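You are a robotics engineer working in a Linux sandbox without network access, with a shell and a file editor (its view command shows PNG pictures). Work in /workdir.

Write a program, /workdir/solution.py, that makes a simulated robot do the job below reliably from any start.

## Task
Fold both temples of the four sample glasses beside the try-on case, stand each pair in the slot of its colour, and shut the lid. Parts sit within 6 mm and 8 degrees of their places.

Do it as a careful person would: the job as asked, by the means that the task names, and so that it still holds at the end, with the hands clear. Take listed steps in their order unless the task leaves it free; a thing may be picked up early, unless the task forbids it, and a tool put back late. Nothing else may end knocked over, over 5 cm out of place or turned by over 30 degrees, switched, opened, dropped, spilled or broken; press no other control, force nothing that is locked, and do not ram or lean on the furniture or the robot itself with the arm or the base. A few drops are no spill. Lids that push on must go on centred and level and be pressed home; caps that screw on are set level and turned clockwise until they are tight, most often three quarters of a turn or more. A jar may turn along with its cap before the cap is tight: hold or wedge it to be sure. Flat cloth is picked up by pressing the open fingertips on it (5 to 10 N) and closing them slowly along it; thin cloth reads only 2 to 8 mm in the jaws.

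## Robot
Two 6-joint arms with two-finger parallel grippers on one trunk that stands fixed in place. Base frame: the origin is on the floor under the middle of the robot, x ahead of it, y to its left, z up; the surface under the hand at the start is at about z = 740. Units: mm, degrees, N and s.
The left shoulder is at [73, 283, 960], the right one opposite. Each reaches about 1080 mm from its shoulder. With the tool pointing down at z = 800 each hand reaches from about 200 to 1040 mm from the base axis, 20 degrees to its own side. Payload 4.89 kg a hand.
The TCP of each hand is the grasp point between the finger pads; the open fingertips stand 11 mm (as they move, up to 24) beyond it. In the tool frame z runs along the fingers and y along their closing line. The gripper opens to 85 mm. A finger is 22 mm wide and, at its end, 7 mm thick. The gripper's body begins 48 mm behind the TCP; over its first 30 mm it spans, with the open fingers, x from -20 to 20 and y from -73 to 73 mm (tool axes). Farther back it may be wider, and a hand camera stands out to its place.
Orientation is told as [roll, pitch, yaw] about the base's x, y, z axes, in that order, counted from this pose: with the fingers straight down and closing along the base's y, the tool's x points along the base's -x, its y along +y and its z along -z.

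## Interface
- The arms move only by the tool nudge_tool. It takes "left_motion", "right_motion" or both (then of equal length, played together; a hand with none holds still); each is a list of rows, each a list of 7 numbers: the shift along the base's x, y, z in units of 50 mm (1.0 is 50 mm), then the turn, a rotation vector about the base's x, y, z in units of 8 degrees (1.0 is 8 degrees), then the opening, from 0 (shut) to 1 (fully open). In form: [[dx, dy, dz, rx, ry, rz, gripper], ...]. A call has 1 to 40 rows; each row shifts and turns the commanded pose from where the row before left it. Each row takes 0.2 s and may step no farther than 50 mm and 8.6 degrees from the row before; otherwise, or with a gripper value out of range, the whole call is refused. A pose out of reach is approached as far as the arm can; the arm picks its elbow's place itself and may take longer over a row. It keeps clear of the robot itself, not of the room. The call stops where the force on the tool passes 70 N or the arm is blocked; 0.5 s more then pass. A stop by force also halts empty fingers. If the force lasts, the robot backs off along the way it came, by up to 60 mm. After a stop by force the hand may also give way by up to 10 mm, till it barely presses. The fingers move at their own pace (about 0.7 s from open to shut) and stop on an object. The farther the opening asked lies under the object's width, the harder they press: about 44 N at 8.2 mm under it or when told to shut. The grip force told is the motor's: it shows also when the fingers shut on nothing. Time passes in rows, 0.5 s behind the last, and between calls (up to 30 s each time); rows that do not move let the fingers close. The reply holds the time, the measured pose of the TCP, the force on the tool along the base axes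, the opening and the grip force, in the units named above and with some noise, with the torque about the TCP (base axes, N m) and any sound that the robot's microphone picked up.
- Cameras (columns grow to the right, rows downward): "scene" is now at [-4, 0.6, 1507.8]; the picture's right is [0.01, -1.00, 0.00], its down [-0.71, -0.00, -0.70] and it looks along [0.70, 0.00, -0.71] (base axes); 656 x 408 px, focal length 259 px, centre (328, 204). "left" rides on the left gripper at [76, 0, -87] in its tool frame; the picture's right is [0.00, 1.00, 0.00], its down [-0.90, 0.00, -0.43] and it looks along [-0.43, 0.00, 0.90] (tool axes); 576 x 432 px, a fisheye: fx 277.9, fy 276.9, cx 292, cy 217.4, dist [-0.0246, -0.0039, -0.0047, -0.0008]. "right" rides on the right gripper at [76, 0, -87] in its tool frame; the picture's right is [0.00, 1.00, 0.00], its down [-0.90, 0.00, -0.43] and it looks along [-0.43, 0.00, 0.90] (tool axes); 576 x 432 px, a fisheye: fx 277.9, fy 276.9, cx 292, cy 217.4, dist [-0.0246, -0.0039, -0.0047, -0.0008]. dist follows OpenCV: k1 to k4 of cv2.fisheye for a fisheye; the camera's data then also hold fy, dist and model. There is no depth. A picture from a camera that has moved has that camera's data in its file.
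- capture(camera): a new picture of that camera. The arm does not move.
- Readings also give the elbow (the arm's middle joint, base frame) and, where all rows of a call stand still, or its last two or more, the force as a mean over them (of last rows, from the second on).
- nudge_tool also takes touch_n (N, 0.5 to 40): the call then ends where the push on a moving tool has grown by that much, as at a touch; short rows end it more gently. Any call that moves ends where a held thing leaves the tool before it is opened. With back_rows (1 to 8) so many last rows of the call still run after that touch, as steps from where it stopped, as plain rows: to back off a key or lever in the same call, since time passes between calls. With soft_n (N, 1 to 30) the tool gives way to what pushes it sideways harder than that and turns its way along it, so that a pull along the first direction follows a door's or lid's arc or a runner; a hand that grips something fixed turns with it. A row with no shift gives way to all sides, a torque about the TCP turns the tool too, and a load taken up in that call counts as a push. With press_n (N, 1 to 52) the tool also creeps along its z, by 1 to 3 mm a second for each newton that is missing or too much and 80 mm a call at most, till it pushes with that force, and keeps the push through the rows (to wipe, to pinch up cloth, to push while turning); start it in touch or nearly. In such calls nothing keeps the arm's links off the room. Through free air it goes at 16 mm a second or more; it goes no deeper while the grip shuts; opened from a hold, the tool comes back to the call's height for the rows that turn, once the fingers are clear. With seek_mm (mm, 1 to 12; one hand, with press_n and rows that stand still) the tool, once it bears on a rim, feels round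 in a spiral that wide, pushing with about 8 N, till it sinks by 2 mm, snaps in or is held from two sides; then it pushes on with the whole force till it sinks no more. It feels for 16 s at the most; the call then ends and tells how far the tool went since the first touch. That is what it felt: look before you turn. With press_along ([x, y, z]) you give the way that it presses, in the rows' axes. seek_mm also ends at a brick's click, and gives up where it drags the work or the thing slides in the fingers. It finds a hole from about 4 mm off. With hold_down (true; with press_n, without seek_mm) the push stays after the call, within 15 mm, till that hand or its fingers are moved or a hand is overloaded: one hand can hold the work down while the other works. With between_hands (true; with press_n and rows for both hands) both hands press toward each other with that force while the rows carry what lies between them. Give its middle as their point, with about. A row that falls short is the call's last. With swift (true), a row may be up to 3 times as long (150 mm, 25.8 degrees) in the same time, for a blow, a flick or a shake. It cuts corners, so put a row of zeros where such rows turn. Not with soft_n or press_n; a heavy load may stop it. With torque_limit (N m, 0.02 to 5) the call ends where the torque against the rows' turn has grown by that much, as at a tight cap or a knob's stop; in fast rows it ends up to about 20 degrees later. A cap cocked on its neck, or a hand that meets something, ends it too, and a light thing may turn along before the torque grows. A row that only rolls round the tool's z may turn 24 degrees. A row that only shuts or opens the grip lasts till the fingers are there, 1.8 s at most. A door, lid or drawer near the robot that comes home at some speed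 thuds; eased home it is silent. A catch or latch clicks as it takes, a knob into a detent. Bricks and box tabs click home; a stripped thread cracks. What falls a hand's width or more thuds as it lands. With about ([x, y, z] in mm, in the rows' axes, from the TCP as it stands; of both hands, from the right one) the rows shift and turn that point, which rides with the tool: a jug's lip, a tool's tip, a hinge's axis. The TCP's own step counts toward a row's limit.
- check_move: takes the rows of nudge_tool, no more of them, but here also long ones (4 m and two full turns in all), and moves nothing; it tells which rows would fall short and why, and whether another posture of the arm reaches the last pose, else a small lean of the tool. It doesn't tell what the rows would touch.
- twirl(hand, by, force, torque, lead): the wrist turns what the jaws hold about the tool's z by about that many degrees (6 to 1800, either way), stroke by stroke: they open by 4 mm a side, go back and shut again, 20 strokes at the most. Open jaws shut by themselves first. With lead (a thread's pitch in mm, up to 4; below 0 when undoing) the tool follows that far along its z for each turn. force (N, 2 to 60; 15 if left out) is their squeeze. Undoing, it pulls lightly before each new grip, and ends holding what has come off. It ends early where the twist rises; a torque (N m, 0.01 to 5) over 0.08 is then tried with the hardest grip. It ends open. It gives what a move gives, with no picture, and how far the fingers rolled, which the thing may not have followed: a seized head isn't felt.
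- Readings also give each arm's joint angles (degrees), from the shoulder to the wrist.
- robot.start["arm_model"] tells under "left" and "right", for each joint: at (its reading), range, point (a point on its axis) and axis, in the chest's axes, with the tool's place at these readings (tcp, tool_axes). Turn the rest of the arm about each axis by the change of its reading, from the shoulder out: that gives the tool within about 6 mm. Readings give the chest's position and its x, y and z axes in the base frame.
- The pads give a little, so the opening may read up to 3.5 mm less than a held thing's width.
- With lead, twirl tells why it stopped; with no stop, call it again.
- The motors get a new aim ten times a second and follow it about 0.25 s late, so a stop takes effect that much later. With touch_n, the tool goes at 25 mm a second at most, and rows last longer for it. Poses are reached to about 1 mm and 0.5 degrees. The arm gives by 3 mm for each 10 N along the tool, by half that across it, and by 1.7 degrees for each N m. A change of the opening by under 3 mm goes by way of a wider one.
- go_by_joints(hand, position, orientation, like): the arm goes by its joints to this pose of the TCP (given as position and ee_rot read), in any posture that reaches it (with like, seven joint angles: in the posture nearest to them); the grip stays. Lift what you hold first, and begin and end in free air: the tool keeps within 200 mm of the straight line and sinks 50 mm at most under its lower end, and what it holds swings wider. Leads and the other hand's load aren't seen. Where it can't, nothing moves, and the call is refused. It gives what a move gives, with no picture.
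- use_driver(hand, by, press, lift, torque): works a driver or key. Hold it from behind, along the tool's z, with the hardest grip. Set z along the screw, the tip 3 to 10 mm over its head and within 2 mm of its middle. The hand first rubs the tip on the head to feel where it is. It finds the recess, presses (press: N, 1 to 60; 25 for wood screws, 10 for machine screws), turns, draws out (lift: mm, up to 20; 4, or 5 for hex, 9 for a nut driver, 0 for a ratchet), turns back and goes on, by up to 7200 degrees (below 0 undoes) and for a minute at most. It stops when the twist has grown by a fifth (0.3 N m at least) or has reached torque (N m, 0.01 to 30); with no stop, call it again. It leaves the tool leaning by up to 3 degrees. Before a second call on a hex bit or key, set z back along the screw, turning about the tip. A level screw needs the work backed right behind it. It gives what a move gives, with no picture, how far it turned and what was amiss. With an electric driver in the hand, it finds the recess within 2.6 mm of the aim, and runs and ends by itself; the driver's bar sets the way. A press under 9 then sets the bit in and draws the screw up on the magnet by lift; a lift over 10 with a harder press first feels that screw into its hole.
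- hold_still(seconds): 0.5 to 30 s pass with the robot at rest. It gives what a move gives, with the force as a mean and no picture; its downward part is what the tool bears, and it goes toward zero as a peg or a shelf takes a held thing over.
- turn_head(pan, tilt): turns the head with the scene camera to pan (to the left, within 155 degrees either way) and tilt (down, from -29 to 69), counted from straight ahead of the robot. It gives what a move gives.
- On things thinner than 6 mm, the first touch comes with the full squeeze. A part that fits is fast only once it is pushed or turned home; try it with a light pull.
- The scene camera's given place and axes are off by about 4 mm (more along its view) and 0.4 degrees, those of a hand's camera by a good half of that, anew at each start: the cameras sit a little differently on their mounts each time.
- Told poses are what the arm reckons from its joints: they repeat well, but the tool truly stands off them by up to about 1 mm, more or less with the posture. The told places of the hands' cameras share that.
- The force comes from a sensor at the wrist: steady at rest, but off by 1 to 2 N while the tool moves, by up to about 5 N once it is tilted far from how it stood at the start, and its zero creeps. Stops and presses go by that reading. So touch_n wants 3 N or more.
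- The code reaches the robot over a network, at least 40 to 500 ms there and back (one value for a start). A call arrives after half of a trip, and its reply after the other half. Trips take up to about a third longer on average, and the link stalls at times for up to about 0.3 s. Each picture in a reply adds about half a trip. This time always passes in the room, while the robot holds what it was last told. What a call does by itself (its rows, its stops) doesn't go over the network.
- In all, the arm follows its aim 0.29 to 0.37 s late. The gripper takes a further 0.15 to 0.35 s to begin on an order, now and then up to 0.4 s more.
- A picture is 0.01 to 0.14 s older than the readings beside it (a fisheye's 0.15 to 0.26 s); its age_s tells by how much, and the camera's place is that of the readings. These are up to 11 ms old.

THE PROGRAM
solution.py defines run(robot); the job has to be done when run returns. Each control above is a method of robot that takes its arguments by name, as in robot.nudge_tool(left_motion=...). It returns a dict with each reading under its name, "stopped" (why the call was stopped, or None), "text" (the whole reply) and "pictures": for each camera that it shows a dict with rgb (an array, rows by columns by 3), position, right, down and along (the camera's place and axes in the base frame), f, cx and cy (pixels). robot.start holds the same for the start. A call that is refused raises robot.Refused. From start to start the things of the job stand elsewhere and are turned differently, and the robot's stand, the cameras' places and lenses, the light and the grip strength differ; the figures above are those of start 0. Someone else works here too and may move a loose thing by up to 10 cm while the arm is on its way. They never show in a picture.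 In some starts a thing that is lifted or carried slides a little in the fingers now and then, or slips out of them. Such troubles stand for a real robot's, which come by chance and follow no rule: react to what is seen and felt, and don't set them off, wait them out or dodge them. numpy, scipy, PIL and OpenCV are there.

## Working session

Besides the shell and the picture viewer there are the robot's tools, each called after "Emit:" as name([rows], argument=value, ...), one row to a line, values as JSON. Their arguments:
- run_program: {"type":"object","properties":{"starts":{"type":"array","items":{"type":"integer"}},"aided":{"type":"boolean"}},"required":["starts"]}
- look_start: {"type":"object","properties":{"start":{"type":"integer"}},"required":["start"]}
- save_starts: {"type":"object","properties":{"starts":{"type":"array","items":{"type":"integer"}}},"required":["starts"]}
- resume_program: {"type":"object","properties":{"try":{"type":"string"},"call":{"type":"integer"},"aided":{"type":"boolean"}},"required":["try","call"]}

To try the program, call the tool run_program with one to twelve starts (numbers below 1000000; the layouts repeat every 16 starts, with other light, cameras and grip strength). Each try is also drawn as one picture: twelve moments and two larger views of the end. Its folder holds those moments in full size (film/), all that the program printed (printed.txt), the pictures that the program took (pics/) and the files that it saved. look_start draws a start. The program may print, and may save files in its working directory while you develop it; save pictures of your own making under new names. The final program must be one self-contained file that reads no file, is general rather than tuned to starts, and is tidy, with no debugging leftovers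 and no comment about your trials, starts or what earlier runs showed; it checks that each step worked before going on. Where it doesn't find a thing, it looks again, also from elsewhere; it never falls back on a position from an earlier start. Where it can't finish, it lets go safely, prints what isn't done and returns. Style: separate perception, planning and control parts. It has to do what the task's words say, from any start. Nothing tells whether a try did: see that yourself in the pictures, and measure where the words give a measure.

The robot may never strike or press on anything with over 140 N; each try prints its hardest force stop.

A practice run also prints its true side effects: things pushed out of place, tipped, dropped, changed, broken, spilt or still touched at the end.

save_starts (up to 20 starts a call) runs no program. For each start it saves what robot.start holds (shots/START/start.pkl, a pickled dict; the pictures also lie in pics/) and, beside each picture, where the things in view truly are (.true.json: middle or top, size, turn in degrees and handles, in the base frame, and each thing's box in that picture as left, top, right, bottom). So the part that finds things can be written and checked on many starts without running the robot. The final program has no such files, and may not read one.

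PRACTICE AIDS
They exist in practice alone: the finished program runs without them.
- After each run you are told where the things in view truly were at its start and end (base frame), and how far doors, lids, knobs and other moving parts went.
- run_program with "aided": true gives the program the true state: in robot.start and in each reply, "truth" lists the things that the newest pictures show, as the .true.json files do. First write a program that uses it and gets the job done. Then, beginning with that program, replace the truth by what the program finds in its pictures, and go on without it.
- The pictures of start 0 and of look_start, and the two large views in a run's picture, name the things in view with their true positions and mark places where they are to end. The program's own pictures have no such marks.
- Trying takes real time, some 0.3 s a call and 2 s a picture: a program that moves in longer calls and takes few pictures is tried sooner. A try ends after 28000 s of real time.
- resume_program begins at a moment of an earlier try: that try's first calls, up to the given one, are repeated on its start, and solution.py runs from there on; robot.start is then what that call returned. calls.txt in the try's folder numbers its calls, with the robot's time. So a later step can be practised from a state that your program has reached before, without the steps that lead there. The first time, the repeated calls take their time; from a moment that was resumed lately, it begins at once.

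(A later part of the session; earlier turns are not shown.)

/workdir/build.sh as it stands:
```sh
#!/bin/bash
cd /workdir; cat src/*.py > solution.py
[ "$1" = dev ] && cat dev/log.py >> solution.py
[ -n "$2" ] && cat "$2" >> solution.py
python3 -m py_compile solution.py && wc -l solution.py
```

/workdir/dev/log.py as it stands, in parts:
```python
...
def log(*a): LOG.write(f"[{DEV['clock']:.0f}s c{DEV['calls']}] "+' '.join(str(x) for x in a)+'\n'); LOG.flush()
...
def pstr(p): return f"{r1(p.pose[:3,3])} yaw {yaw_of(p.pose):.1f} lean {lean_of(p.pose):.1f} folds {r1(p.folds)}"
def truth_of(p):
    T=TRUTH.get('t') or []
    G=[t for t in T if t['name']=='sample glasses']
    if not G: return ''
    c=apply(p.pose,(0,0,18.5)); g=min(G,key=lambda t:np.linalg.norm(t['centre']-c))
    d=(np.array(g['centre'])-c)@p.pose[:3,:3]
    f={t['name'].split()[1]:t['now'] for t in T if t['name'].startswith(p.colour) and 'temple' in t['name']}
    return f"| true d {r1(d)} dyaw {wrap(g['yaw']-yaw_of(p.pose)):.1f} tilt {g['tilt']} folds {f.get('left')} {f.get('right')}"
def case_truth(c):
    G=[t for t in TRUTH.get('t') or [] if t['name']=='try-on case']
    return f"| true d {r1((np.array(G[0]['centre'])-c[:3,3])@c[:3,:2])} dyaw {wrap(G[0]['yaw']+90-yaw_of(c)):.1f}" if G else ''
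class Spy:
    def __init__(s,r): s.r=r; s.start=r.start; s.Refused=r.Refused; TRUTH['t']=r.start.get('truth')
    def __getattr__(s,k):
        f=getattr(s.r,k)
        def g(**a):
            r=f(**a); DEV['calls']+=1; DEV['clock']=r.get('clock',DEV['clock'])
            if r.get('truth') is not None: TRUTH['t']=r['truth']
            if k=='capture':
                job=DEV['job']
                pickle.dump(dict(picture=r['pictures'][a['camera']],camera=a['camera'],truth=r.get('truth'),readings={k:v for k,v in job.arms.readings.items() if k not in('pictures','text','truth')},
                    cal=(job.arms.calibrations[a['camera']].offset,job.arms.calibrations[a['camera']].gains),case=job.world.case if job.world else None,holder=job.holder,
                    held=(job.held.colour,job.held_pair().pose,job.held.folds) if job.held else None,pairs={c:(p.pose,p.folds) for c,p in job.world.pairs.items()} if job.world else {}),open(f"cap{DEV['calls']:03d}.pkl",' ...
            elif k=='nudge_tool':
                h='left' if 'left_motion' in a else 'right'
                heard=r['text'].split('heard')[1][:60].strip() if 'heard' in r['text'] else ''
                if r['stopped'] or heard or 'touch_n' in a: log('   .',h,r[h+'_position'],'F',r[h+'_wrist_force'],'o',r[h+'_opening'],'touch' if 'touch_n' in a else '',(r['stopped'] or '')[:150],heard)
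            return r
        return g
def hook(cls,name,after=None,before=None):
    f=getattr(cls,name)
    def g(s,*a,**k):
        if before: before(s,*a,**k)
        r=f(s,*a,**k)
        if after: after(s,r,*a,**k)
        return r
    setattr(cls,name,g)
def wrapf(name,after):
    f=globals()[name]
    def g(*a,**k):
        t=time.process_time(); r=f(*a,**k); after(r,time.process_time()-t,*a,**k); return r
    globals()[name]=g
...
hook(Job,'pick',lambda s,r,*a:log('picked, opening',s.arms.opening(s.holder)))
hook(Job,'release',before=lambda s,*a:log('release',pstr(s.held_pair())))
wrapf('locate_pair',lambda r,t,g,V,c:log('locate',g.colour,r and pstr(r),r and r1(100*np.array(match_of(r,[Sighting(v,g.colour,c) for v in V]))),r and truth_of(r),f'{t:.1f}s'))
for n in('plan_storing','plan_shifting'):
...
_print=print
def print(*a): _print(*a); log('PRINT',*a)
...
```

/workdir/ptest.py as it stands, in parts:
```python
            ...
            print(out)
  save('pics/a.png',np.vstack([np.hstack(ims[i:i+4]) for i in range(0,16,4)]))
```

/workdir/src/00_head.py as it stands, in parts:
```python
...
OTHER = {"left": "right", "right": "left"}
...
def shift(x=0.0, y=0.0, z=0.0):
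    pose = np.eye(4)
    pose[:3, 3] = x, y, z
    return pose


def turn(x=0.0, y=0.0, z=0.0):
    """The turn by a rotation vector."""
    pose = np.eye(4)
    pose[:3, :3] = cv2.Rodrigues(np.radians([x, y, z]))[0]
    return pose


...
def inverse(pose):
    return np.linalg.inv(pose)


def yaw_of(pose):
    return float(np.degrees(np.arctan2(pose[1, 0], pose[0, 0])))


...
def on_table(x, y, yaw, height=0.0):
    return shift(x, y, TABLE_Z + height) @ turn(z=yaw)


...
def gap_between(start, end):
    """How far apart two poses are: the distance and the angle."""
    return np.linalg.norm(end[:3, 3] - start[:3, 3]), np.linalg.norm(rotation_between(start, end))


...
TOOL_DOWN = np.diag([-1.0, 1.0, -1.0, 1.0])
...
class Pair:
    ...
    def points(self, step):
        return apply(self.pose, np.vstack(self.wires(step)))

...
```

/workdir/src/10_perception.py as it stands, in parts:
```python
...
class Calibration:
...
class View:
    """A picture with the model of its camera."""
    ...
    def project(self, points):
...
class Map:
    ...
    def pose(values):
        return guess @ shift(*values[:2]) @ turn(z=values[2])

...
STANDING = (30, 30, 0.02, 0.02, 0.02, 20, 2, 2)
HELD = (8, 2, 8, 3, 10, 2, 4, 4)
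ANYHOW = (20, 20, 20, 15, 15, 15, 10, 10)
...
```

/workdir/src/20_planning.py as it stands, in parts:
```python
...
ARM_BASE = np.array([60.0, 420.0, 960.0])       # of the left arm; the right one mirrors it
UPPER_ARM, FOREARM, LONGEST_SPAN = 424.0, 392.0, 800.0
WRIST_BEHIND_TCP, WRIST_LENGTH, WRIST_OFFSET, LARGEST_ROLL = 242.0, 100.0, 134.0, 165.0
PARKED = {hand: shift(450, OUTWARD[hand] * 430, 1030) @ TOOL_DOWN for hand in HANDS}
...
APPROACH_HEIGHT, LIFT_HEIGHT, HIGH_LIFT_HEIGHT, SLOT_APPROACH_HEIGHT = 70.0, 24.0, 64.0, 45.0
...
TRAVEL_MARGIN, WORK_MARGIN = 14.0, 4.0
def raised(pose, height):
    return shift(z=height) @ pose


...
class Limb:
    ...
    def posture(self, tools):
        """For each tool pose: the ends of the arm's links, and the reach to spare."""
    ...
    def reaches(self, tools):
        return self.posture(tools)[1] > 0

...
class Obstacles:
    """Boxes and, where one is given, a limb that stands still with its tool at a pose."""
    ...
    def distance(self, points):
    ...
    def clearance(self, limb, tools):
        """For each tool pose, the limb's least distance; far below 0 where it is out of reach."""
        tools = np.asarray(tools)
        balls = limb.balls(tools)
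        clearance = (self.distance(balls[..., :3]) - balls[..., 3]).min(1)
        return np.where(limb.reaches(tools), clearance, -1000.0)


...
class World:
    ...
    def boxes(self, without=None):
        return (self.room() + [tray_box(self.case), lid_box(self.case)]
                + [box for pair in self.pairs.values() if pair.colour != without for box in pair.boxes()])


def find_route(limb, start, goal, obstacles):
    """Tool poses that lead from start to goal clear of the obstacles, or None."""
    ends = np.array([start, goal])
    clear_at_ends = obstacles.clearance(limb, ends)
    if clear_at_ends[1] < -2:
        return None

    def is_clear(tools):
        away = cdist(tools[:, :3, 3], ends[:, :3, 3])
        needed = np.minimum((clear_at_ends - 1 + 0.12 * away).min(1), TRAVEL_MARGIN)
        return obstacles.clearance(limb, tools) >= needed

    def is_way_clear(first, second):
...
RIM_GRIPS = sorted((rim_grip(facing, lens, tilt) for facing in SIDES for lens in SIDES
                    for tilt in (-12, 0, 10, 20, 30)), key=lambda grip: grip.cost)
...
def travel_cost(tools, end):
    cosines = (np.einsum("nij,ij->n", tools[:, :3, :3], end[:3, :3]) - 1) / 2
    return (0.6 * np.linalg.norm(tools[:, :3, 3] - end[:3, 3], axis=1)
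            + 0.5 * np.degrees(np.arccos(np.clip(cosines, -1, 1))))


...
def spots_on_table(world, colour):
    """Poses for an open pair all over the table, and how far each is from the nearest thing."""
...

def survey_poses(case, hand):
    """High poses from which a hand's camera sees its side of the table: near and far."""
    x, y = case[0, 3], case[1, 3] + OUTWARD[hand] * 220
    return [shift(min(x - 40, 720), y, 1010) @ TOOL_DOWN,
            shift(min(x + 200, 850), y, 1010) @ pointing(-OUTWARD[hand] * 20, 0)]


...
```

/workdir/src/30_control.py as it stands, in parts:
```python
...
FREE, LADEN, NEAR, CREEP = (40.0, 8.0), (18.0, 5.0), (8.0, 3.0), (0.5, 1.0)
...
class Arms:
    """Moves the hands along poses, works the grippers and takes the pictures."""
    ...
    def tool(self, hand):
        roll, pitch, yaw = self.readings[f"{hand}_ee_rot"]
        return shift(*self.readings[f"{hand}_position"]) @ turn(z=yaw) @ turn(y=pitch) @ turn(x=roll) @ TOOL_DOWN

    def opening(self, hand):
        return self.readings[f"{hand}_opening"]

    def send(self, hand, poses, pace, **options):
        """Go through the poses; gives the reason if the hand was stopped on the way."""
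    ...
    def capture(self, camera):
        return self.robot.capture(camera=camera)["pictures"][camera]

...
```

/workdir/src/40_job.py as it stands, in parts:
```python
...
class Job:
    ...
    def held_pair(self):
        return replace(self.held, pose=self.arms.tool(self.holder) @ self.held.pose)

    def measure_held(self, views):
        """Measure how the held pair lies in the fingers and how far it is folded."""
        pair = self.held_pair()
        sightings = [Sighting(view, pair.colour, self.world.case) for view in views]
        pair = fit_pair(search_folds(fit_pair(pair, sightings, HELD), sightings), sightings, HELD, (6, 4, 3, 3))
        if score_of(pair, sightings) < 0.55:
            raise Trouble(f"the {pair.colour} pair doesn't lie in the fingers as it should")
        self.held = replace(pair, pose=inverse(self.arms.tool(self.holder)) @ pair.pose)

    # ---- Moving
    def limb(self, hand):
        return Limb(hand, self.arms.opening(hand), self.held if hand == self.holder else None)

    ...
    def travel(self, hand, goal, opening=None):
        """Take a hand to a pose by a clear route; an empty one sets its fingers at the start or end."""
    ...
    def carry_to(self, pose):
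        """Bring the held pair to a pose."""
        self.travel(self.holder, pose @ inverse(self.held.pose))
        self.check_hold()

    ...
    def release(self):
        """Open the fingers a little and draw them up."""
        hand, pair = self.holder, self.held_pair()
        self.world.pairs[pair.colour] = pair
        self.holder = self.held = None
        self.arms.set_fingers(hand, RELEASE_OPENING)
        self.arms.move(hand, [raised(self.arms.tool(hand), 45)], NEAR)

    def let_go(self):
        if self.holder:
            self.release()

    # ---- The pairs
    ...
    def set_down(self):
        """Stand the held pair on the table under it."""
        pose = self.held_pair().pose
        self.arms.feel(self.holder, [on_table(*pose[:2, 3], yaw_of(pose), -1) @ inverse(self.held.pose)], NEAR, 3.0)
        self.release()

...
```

View /workdir/runs/008_start0/film.png

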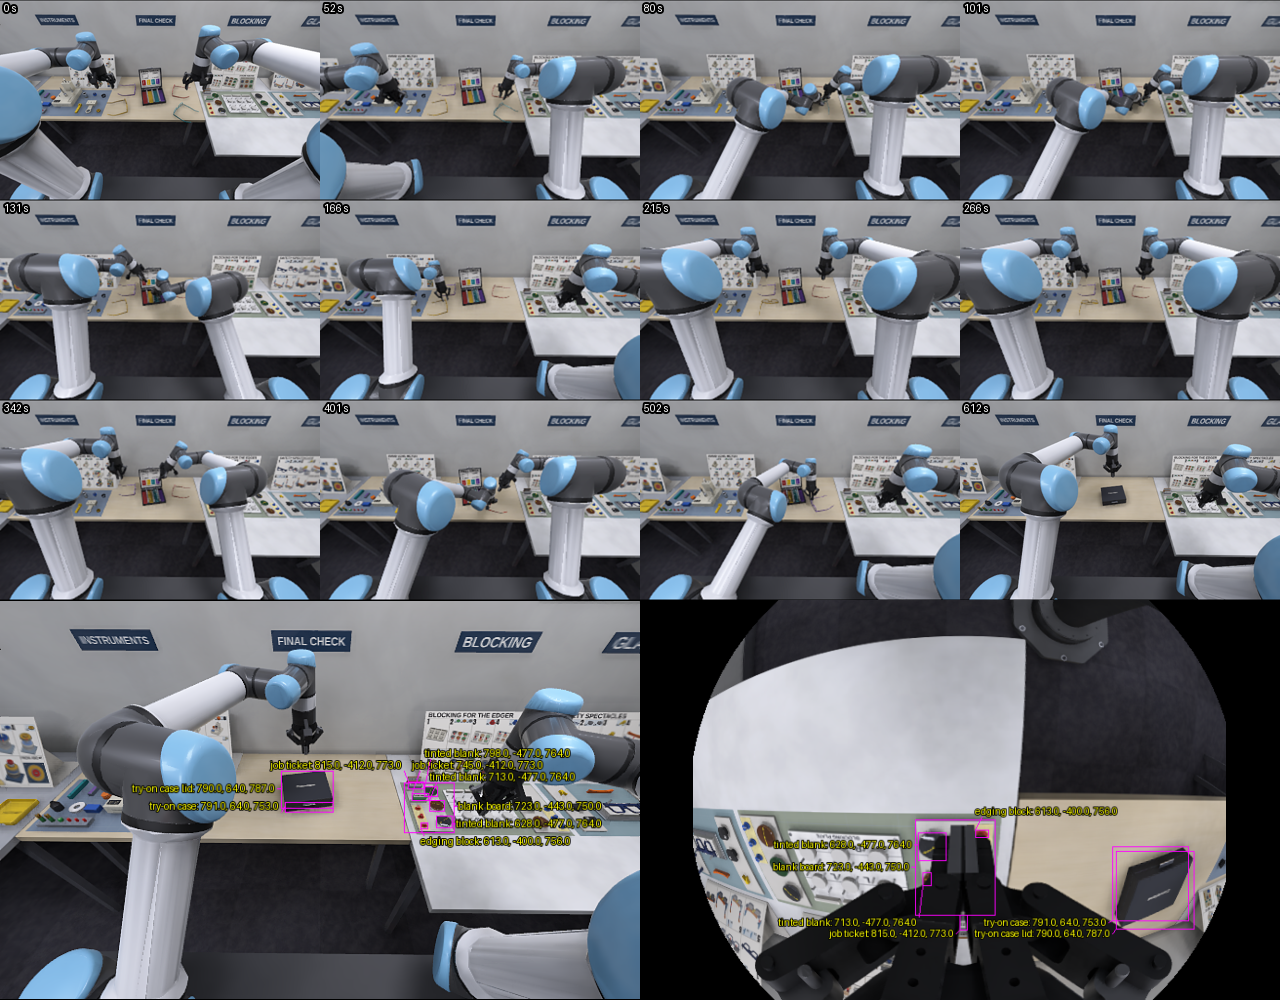

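```bash
cd /workdir && sed -n 92,98p runs/008_start0/calls.txt | cut -c1-250; cat > dev/an.py <<'E'
import sys,glob,pickle,time,json,os
sys.path.insert(0,'/workdir')
src=''.join(open(f).read() for f in sorted(glob.glob('/workdir/src/[012]*.py')))
exec(compile(src,'src','exec'))
def save(f,im): cv2.imwrite(f,np.ascontiguousarray(np.clip(im,0,255).astype(np.uint8)[:,:,::-1]))
def tool_of(r,h): return shift(*r[h+'_position'])@turn(z=r[h+'_ee_rot'][2])@turn(y=r[h+'_ee_rot'][1])@turn(x=r[h+'_ee_rot'][0])@TOOL_DOWN
def load(f):
    d=pickle.load(open(f,'rb')); d['view']=View(d['picture'],Calibration(*d['cal'])); d['n']=os.path.basename(f)[3:-4]; return d
def caps(run): return [load(f) for f in sorted(glob.glob(f'/workdir/runs/{run}/cap*.pkl'))]
def true_pair(T,colour):
    t={x['name'].split()[1]:x for x in T or [] if x['name'].startswith(colour) and 'temple' in x['name']}
    if not t: return None
    k=list(t)[0]; z=np.array(t[k]['axis'],float)*(1 if k=='right' else -1); z/=np.linalg.norm(z)
    G=[x for x in T if x['name']=='sample glasses']
    if not G: return None
    g=min(G,key=lambda x:abs(np.linalg.norm(np.array(x['centre'])-t[k]['pivot'])-68.7))
    if abs(np.linalg.norm(np.array(g['centre'])-t[k]['pivot'])-68.7)>3: return None
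    x=(np.array(t['right']['pivot'],float)-t['left']['pivot']) if len(t)==2 else turn(z=g['yaw'])[:3,0]
    x=x-z*(x@z); x/=np.linalg.norm(x); P=np.eye(4); P[:3,:3]=np.c_[x,np.cross(z,x),z]; P[:3,3]=np.array(g['centre'])-18.3*z
    return Pair(colour,P,tuple(t[s]['now'] if s in t else 0 for s in('left','right')))
def rel6(a,b):
    d=inverse(a)@b; return np.r_[d[:3,3],Rotation.from_matrix(d[:3,:3]).as_rotvec(degrees=True)].round(1)
def overlay(v,pairs,col=((0,255,0),(255,0,255))):
    im=np.clip(v.rgb,0,255).astype(np.uint8).copy()
    for p,c in zip(pairs,col):
        if p is not None:
            for u in v.project(p.points(4)).round().astype(int): cv2.circle(im,tuple(map(int,u)),0,c)
    return im
E
cat > t6.py <<'E'
from dev.an import *
np.set_printoptions(suppress=True,linewidth=200)
for d in caps('008_start0'):
    if d['held'] and (d['camera']=='right' or True):
        c,P,f=d['held']; t=true_pair(d['truth'],c)
        if t is None or d['camera']!=d['holder']: continue
        T=tool_of(d['readings'],d['holder']); g=min(RIM_GRIPS[:2],key=lambda g:gap_between(T@inverse(g.tool),t.pose)[1])
        print(d['n'],c,'true vs nominal',rel6(T@inverse(g.tool),t.pose),'lens',np.sign(g.tool[0,3]),t.folds)
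print([x for x in d['truth'] if 'temple' in x['name']][:1])
E
python3 t6.py
```

```text
92 237.9 s nudge_tool
93 239.8 s nudge_tool
94 241.5 s nudge_tool
95 242.8 s nudge_tool
96 244.8 s nudge_tool
97 247.1 s nudge_tool
98 250.4 s nudge_tool
021 teal true vs nominal [-1.   1.1  0.2  0.3  0.2  0.2] lens -1.0 (0.3, 0.3)
029 teal true vs nominal [-0.4 -0.7  0.3 -1.9  0.6 -0.3] lens -1.0 (0.3, 89.0)
037 teal true vs nominal [-1.  -2.   0.6 -3.2  0.5 -0.9] lens -1.0 (85.2, 89.0)
042 teal true vs nominal [-1.2 -1.2 -0.1 -3.2  0.5 -1. ] lens -1.0 (85.2, 89.0)
067 yellow true vs nominal [ 2.6  0.2 -0.3 -0.6  0.1 -1.1] lens 1.0 (0.0, 0.0)
075 yellow true vs nominal [ 2.7  0.1 -0.6 -0.8  0.2 -0.7] lens 1.0 (89.0, 0.0)
115 yellow true vs nominal [ 1.   0.4  0.9 -0.1 -0.1 -0.9] lens 1.0 (88.9, 1.0)
123 yellow true vs nominal [ 1.2  0.1  0.3 -0.4 -0.2 -0.9] lens 1.0 (89.0, 85.2)
129 yellow true vs nominal [ 1.   0.  -0.1 -0.4 -0.7 -0.7] lens 1.0 (89.0, 85.1)
154 red true vs nominal [ 1.  -0.   0.6  0.  -0.4 -0.9] lens 1.0 (-0.0, 0.0)
162 red true vs nominal [ 1.5  0.4  0.8 -0.1 -0.3 -0.9] lens 1.0 (89.0, 0.0)
170 red true vs nominal [ 1.4 -0.3  0.2 -0.6 -0.2 -0.6] lens 1.0 (89.0, 85.2)
176 red true vs nominal [ 0.4 -0.4  0.1 -0.4 -0.1 -0.5] lens 1.0 (89.0, 85.1)
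202 purple true vs nominal [-1.4  0.4 -0.1 -0.3 -0.1  1. ] lens -1.0 (0.0, 0.1)
210 purple true vs nominal [-2.1 -0.3  0.  -0.9  0.2  1. ] lens -1.0 (-0.0, 89.0)
218 purple true vs nominal [-2.   0.2  0.1 -1.4 -0.1  0.5] lens -1.0 (85.2, 89.0)
224 purple true vs nominal [-1.4  0.1 -1.1 -1.4  0.4  0.8] lens -1.0 (85.1, 89.0)
[{'name': 'yellow right temple', 'centre': [784.0, 76.0, 752.0], 'handles': [[793.0, 76.0, 749.0]], 'moves': 'turns', 'axis': [0.0, 0.0, 1.0], 'pivot': [719.0, 73.0, 750.0], 'now': 85.2, 'shut_open': [0.0, 89.0]}]
```

```bash
cd /workdir && cat > t6.py <<'E'
from dev.an import *
np.set_printoptions(suppress=True,linewidth=200)
C={d['n']:d for d in caps('008_start0')}
ims=[]
for n in ('020','021','036','037','042','043','067','068','123','124','129','130'):
    d=C[n]; c,P,f=d['held']; t=true_pair(d['truth'],c)
    im=overlay(d['view'],[t]); u=d['view'].project(Pair(c,P,f).points(5)); x,y=((u.min(0)+u.max(0))/2).astype(int); x=np.clip(x,150,426); y=np.clip(y,120,312)
    im=cv2.resize(im[y-120:y+120,x-150:x+150],None,fx=1.3,fy=1.3,interpolation=cv2.INTER_CUBIC); cv2.putText(im,n+d['camera'],(2,12),0,.45,(255,0,0)); ims.append(im)
save('pics/a.png',np.vstack([np.hstack(ims[i:i+4]) for i in (0,4,8)]))
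E
python3 t6.py; cat > /tmp/x.py <<'E'
def run(robot):
    a=Arms(robot); a.asked_opening['left']=0; a.asked_opening['right']=0
    def say(): _print(a.readings['clock'],a.readings['left_position'],a.opening('left'),a.readings['left_grasp_force'],a.readings['stopped'],a.readings['text'].split('head pan')[1][20:200])
    say(); T=a.tool('left')
    a.send('left',[raised(T,24)]*2,NEAR); say()
    for i in range(3):
        a.send('left',[shift(-2*i)@raised(T,24)]*2,LADEN); say()
    r=robot.capture(camera='left'); _print([t for t in r['truth'] if 'glasses' in t['name']])
E
./build.sh dev /tmp/x.py
```

```text
1453 solution.py
```

View /workdir/pics/a.png

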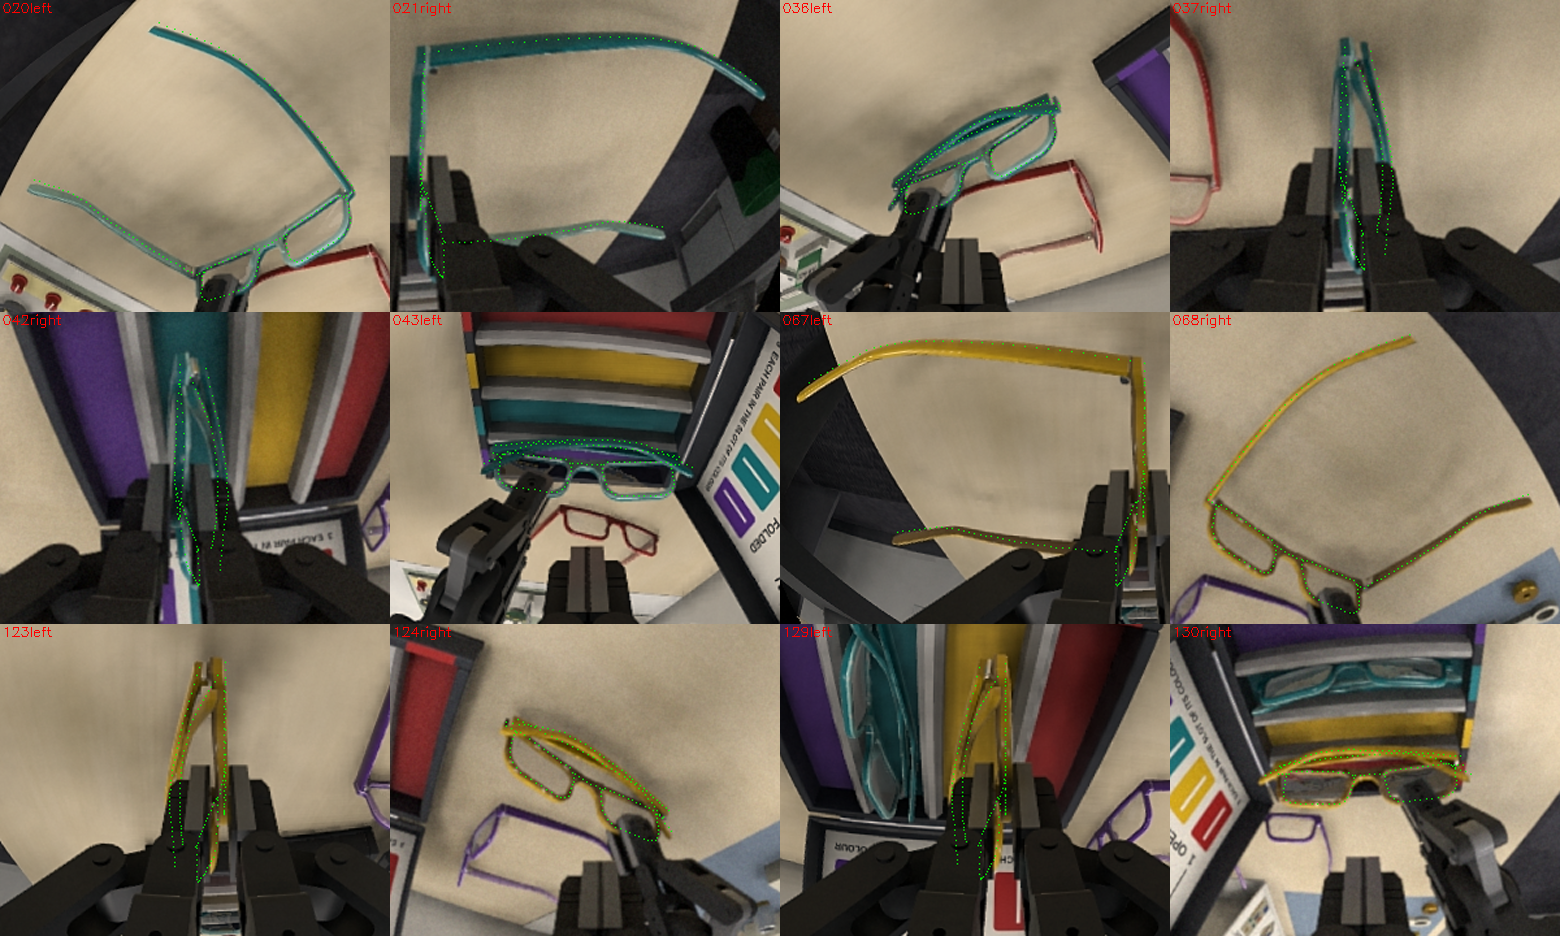

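Emit:
resume_program(try="008_start0", call=93, aided=true)

```text
start 0: the program ran to its end; ended at 246 s after 5 calls; force stops 0; side effects: tc yellow is still touched; picture: runs/009_start0/film.png
truly, at the start (base frame, mm): try-on case middle [791.0, 64.0, 753.0], turned -79.0 degrees; sample glasses middle [876.0, -120.0, 758.0], turned 166.0 degrees; sample glasses middle [686.0, 278.0, 758.0], turned 19.0 degrees; sample glasses middle [655.0, -142.0, 758.0], turned 142.0 degrees; sample glasses middle [888.0, 237.0, 758.0], turned 7.0 degrees; yellow left temple middle [597.0, 322.0, 747.0], turned to 0.0 degrees (shut 0.0, open 89.0); yellow right temple middle [729.0, 369.0, 747.0], turned to 0.0 degrees (shut 0.0, open 89.0); thumb nut middle [627.0, 485.0, 747.0], turned -90.0 degrees; teal right temple middle [555.0, -155.0, 747.0], turned to 0.0 degrees (shut 0.0, open 89.0); teal left temple middle [665.0, -242.0, 747.0], turned to 0.0 degrees (shut 0.0, open 89.0); purple left temple middle [810.0, 300.0, 747.0], turned to 0.0 degrees (shut 0.0, open 89.0); telescope bridge middle [664.0, 565.0, 753.0], turned -90.0 degrees; eye shade middle [797.0, 500.0, 747.0], turned -90.0 degrees; edging block middle [613.0, -400.0, 756.0], turned -90.0 degrees; edging block middle [658.0, -400.0, 756.0], turned -90.0 degrees; red right temple middle [790.0, -172.0, 747.0], turned to 0.0 degrees (shut 0.0, open 89.0)
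truly, at the end (base frame, mm): try-on case middle [791.0, 64.0, 753.0], turned -79.0 degrees; sample glasses middle [876.0, -120.0, 758.0], turned 166.0 degrees; sample glasses middle [721.0, 254.0, 783.0], turned 93.0 degrees; sample glasses middle [798.0, 34.0, 763.0], turned 13.0 degrees; sample glasses middle [888.0, 237.0, 758.0], turned 7.0 degrees; yellow left temple middle [710.0, 251.0, 771.0], turned to 88.9 degrees (shut 0.0, open 89.0); yellow right temple middle [645.0, 319.0, 771.0], turned to 0.5 degrees (shut 0.0, open 89.0); purple left temple middle [810.0, 300.0, 747.0], turned to 0.0 degrees (shut 0.0, open 89.0); thumb nut middle [627.0, 485.0, 747.0], turned -90.0 degrees; eye shade middle [797.0, 500.0, 747.0], turned -90.0 degrees; purple right temple middle [949.0, 316.0, 747.0], turned to 0.0 degrees (shut 0.0, open 89.0); teal left temple middle [793.0, 48.0, 752.0], turned to 85.2 degrees (shut 0.0, open 89.0); teal right temple middle [798.0, 45.0, 752.0], turned to 89.0 degrees (shut 0.0, open 89.0); telescope bridge middle [664.0, 565.0, 753.0], turned -90.0 degrees; try-on case lid middle [931.0, 90.0, 842.0], turned to 112.0 degrees (shut 0.0, open 112.0); eyepiece middle [802.0, 575.0, 756.0], turned -90.0 degrees
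truly, parts that move: yellow left temple turns from 0 (shut) to 89 (open) degrees: 0 at the start, 0 to 89 on the way, 88.9 at the end; yellow right temple turns from 0 (shut) to 89 (open) degrees: 0 at the start, 0 to 0.5 on the way, 0.5 at the end; teal right temple turns from 0 (shut) to 89 (open) degrees: 0 at the start, 0 to 89 on the way, 89 at the end; teal left temple turns from 0 (shut) to 89 (open) degrees: 0 at the start, 0 to 85.2 on the way, 85.2 at the end; purple left temple turns from 0 (shut) to 89 (open) degrees: 0 at the start, 0 to 0 on the way, 0 at the end; red right temple turns from 0 (shut) to 89 (open) degrees: 0 at the start, 0 to 0 on the way, 0 at the end; try-on case lid turns from 0 (shut) to 112 (open) degrees: 112 at the start, 112 to 112 on the way, 112 at the end; purple right temple turns from 0 (shut) to 89 (open) degrees: 0 at the start, 0 to 0 on the way, 0 at the end
239.8 [723.1, 292.8, 789.9] 7.6 43.6 None 
241.5 [722.7, 292.8, 813.1] 7.6 44.1 None 
242.8 [723.8, 292.9, 814.4] 7.6 43.4 None 
244.2 [720.5, 292.9, 813.5] 7.6 43.8 None 
245.5 [719.6, 292.8, 814.3] 7.6 43.9 None 
[{'name': 'sample glasses', 'centre': [876.0, -120.0, 758.0], 'size': [142.0, 16.0, 37.0], 'yaw': 166.0, 'tilt': 0, 'foot_top_z': [740.0, 777.0]}, {'name': 'sample glasses', 'centre': [721.0, 254.0, 783.0], 'size': [142.0, 16.0, 37.0], 'yaw': 93.0, 'tilt': 0, 'foot_top_z': [765.0, 801.0]}, {'name': 'sample glasses', 'centre': [798.0, 34.0, 763.0], 'size': [142.0, 16.0, 37.0], 'yaw': 13.0, 'tilt': 0, 'foot_top_z': [745.0, 782.0]}, {'name': 'sample glasses', 'centre': [888.0, 237.0, 758.0], 'size': [142.0, 16.0, 37.0], 'yaw': 7.0, 'tilt': 0, 'foot_top_z': [740.0, 777.0]}]
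```

```bash
cd /workdir && cat > /tmp/x.py <<'E'
def run(robot):
    r=robot.start; _print(r['stopped'],r['left_opening'],r['left_grasp_force'],r['text'][:120],'...',r['text'][-200:])
    r=robot.capture(camera='left'); _print([(t['centre'],t['tilt']) for t in r['truth'] if 'glasses' in t['name']])
E
./build.sh dev /tmp/x.py
```

```text
1448 solution.py
```

Emit:
resume_program(try="008_start0", call=95, aided=true)

```text
start 0: the program ran to its end; ended at 243 s after 1 calls; force stops 0; side effects: tc yellow is still touched; picture: runs/010_start0/film.png
truly, at the start (base frame, mm): try-on case middle [791.0, 64.0, 753.0], turned -79.0 degrees; sample glasses middle [876.0, -120.0, 758.0], turned 166.0 degrees; sample glasses middle [686.0, 278.0, 758.0], turned 19.0 degrees; sample glasses middle [655.0, -142.0, 758.0], turned 142.0 degrees; sample glasses middle [888.0, 237.0, 758.0], turned 7.0 degrees; yellow left temple middle [597.0, 322.0, 747.0], turned to 0.0 degrees (shut 0.0, open 89.0); yellow right temple middle [729.0, 369.0, 747.0], turned to 0.0 degrees (shut 0.0, open 89.0); thumb nut middle [627.0, 485.0, 747.0], turned -90.0 degrees; teal right temple middle [555.0, -155.0, 747.0], turned to 0.0 degrees (shut 0.0, open 89.0); teal left temple middle [665.0, -242.0, 747.0], turned to 0.0 degrees (shut 0.0, open 89.0); purple left temple middle [810.0, 300.0, 747.0], turned to 0.0 degrees (shut 0.0, open 89.0); telescope bridge middle [664.0, 565.0, 753.0], turned -90.0 degrees; eye shade middle [797.0, 500.0, 747.0], turned -90.0 degrees; edging block middle [613.0, -400.0, 756.0], turned -90.0 degrees; edging block middle [658.0, -400.0, 756.0], turned -90.0 degrees; red right temple middle [790.0, -172.0, 747.0],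 turned to 0.0 degrees (shut 0.0, open 89.0)
truly, at the end (base frame, mm): try-on case middle [791.0, 64.0, 753.0], turned -79.0 degrees; sample glasses middle [876.0, -120.0, 758.0], turned 166.0 degrees; sample glasses middle [719.0, 252.0, 783.0], turned 89.0 degrees; sample glasses middle [798.0, 34.0, 763.0], turned 13.0 degrees; sample glasses middle [888.0, 237.0, 758.0], turned 7.0 degrees; yellow left temple middle [709.0, 250.0, 771.0], turned to 88.9 degrees (shut 0.0, open 89.0); yellow right temple middle [649.0, 323.0, 771.0], turned to 0.5 degrees (shut 0.0, open 89.0); purple left temple middle [810.0, 300.0, 747.0], turned to 0.0 degrees (shut 0.0, open 89.0); thumb nut middle [627.0, 485.0, 747.0], turned -90.0 degrees; eye shade middle [797.0, 500.0, 747.0], turned -90.0 degrees; purple right temple middle [949.0, 316.0, 747.0], turned to 0.0 degrees (shut 0.0, open 89.0); teal left temple middle [793.0, 48.0, 752.0], turned to 85.2 degrees (shut 0.0, open 89.0); teal right temple middle [798.0, 45.0, 752.0], turned to 89.0 degrees (shut 0.0, open 89.0); telescope bridge middle [664.0, 565.0, 753.0], turned -90.0 degrees; try-on case lid middle [931.0, 90.0, 842.0], turned to 112.0 degrees (shut 0.0, open 112.0); eyepiece middle [802.0, 575.0, 756.0], turned -90.0 degrees
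truly, parts that move: yellow left temple turns from 0 (shut) to 89 (open) degrees: 0 at the start, 0 to 88.9 on the way, 88.9 at the end; yellow right temple turns from 0 (shut) to 89 (open) degrees: 0 at the start, 0 to 0.5 on the way, 0.5 at the end; teal right temple turns from 0 (shut) to 89 (open) degrees: 0 at the start, 0 to 89 on the way, 89 at the end; teal left temple turns from 0 (shut) to 89 (open) degrees: 0 at the start, 0 to 85.2 on the way, 85.2 at the end; purple left temple turns from 0 (shut) to 89 (open) degrees: 0 at the start, 0 to 0 on the way, 0 at the end; red right temple turns from 0 (shut) to 89 (open) degrees: 0 at the start, 0 to 0 on the way, 0 at the end; purple right temple turns from 0 (shut) to 89 (open) degrees: 0 at the start, 0 to 0 on the way, 0 at the end; try-on case lid turns from 0 (shut) to 112 (open) degrees: 112 at the start, 112 to 112 on the way, 112 at the end
None 7.6 43.4 clock: 242.8
left_position: [721.7, 290.9, 814.5]
left_ee_rot: [0.1, -20.0, -84.6]
left_wrist_force: [1.4, 0.1, 0.0]
lef ... 0, 1370.1]
left joints allow a turn about the tool's z of: [80.0, -260.0]
chest position: [0.2, -0.2, 960.1]
chest axes: [[1.0, 0.0, 0.0], [0.0, 1.0, 0.0], [0.0, 0.0, 1.0]]
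head pan, tilt: [0.4, 45.3]
[([876.0, -120.0, 758.0], 0), ([720.0, 252.0, 783.0], 0), ([798.0, 34.0, 763.0], 0), ([888.0, 237.0, 758.0], 0)]
```

```bash
cd /workdir && python3 - <<'E'
p='/workdir/src/20_planning.py'; s=open(p).read()
s=s.replace("424.0, 392.0, 800.0","424.0, 392.0, 807.0").replace("242.0, 100.0, 134.0, 165.0","242.0, 100.0, 134.0, 171.0")
s=s.replace("return self.posture(tools)[1] > 0","return self.posture(tools)[1] > WORK_MARGIN")
s=s.replace('''the limb's least distance; far below 0 where it is out of reach."""''','''the limb's least distance, or its reach to spare if that is less."""''')
s=s.replace("return np.where(limb.reaches(tools), clearance, -1000.0)","return np.minimum(clearance, limb.posture(tools)[1])")
s=s.replace("    if clear_at_ends[1] < -2:","    if clear_at_ends[1] < -3:")
s=s.replace('''def survey_poses(''','''def resting_places(world, pair):
    """Free places on the table for a pair that is in a hand, the nearest first."""
    poses, free = spots_on_table(world, pair.colour)
    below = on_table(*pair.pose[:2, 3], yaw_of(pair.pose))
    poses = poses[free > 20]
    places = list(poses[np.argsort(travel_cost(poses, below))][:200:10])
    if Obstacles(world.boxes(without=pair.colour)[1:]).distance(replace(pair, pose=below).points(10)).min() > 12:
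        places.insert(0, below)
    return places


def survey_poses(''')
open(p,'w').write(s)
p='/workdir/src/10_perception.py'; s=open(p).read()
s=s.replace("HELD = (8, 2, 8, 3, 10, 2, 4, 4)","HELD = (8, 0.4, 8, 0.4, 10, 0.3, 4, 4)")
open(p,'w').write(s)
p='/workdir/src/40_job.py'; s=open(p).read()
s=s.replace('''        self.held = replace(pair, pose=inverse(self.arms.tool(self.holder)) @ pair.pose)
''','''        pose = inverse(self.arms.tool(self.holder)) @ pair.pose
        has_slid = np.any(np.greater(gap_between(self.held.pose, pose), (5, 4)))
        self.held = replace(pair, pose=pose if has_slid else self.held.pose)
''')
s=s.replace('''        if self.holder:
            self.release()
''','''        """Stand a pair that is still held on the table, and open the fingers."""
        if not self.holder:
            return
        if self.arms.opening(self.holder) >= 1.0:
            self.travel(OTHER[self.holder], PARKED[OTHER[self.holder]])
            for place in resting_places(self.world, self.held_pair()):
                try:
                    self.carry_to(raised(place, LIFT_HEIGHT))
                    return self.set_down()
                except Trouble:
                    continue
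        self.release()
''')
s=s.replace('''    def let_go(self):
        """Stand''','''    def let_go(self):
        """Stand''')
open(p,'w').write(s)
p='/workdir/dev/log.py'; s=open(p).read()
s=s.replace("""                if r['stopped'] or heard or 'touch_n' in a: log('   .',h,r[h+'_position'],'F',r[h+'_wrist_force'],'o',r[h+'_opening'],'touch' if 'touch_n' in a else '',(r['stopped'] or '')[:150],heard)""",
"""                st=r['stopped'] or ''; st='TOUCH '+st[11:18] if 'as was asked' in st else st[:200]
                if st or heard: log('   .',h,r[h+'_position'],'F',r[h+'_wrist_force'],'o',r[h+'_opening'],st,heard)
                job=DEV['job']
                if job.holder and abs(r[job.holder+'_opening']-job.arms.opening(job.holder))>0.5: log('   OPENING',job.holder,job.arms.opening(job.holder),'->',r[job.holder+'_opening'],r[job.holder+'_grasp_force'],pstr(job.held_pair()),'rows',len(a[h+'_motion']),h,r['text'][-80:].replace('\\n',' '))""")
i=s.index("def truth_of"); j=s.index("def case_truth")
an=open('/workdir/dev/an.py').read(); tp=an[an.index("def true_pair"):an.index("def overlay")]
s=s[:i]+tp+'''def truth_of(p):
    t=true_pair(TRUTH.get('t'),p.colour)
    return f"| true {rel6(p.pose,t.pose).tolist()} {t.folds}" if t else ''
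'''+s[j:]
s=s.replace("""wrapf('locate_pair',lambda r,t,g,V,c:log(""","""wrapf('locate_pair',lambda r,t,g,V,c:(r is None or len(V)!=2 or gap_between(g.pose,r.pose)[0]>4) and log(""")
s=s.replace("hook(Job,'release',","hook(Job,'store',lambda s,r,*a:log('STORED',[(c,rel6(true_case(),t.pose).tolist()) for c in s.stored for t in [true_pair(TRUTH.get('t'),c)] if t and true_case() is not None]))\nhook(Job,'release',")
s=s.replace("class Spy:","""def true_case():
    G=[t for t in TRUTH.get('t') or [] if t['name']=='try-on case']
    return on_table(*G[0]['centre'][:2],G[0]['yaw']+90) if G else None
class Spy:""")
open(p,'w').write(s)
E
./build.sh dev
```

```text
1483 solution.py
```

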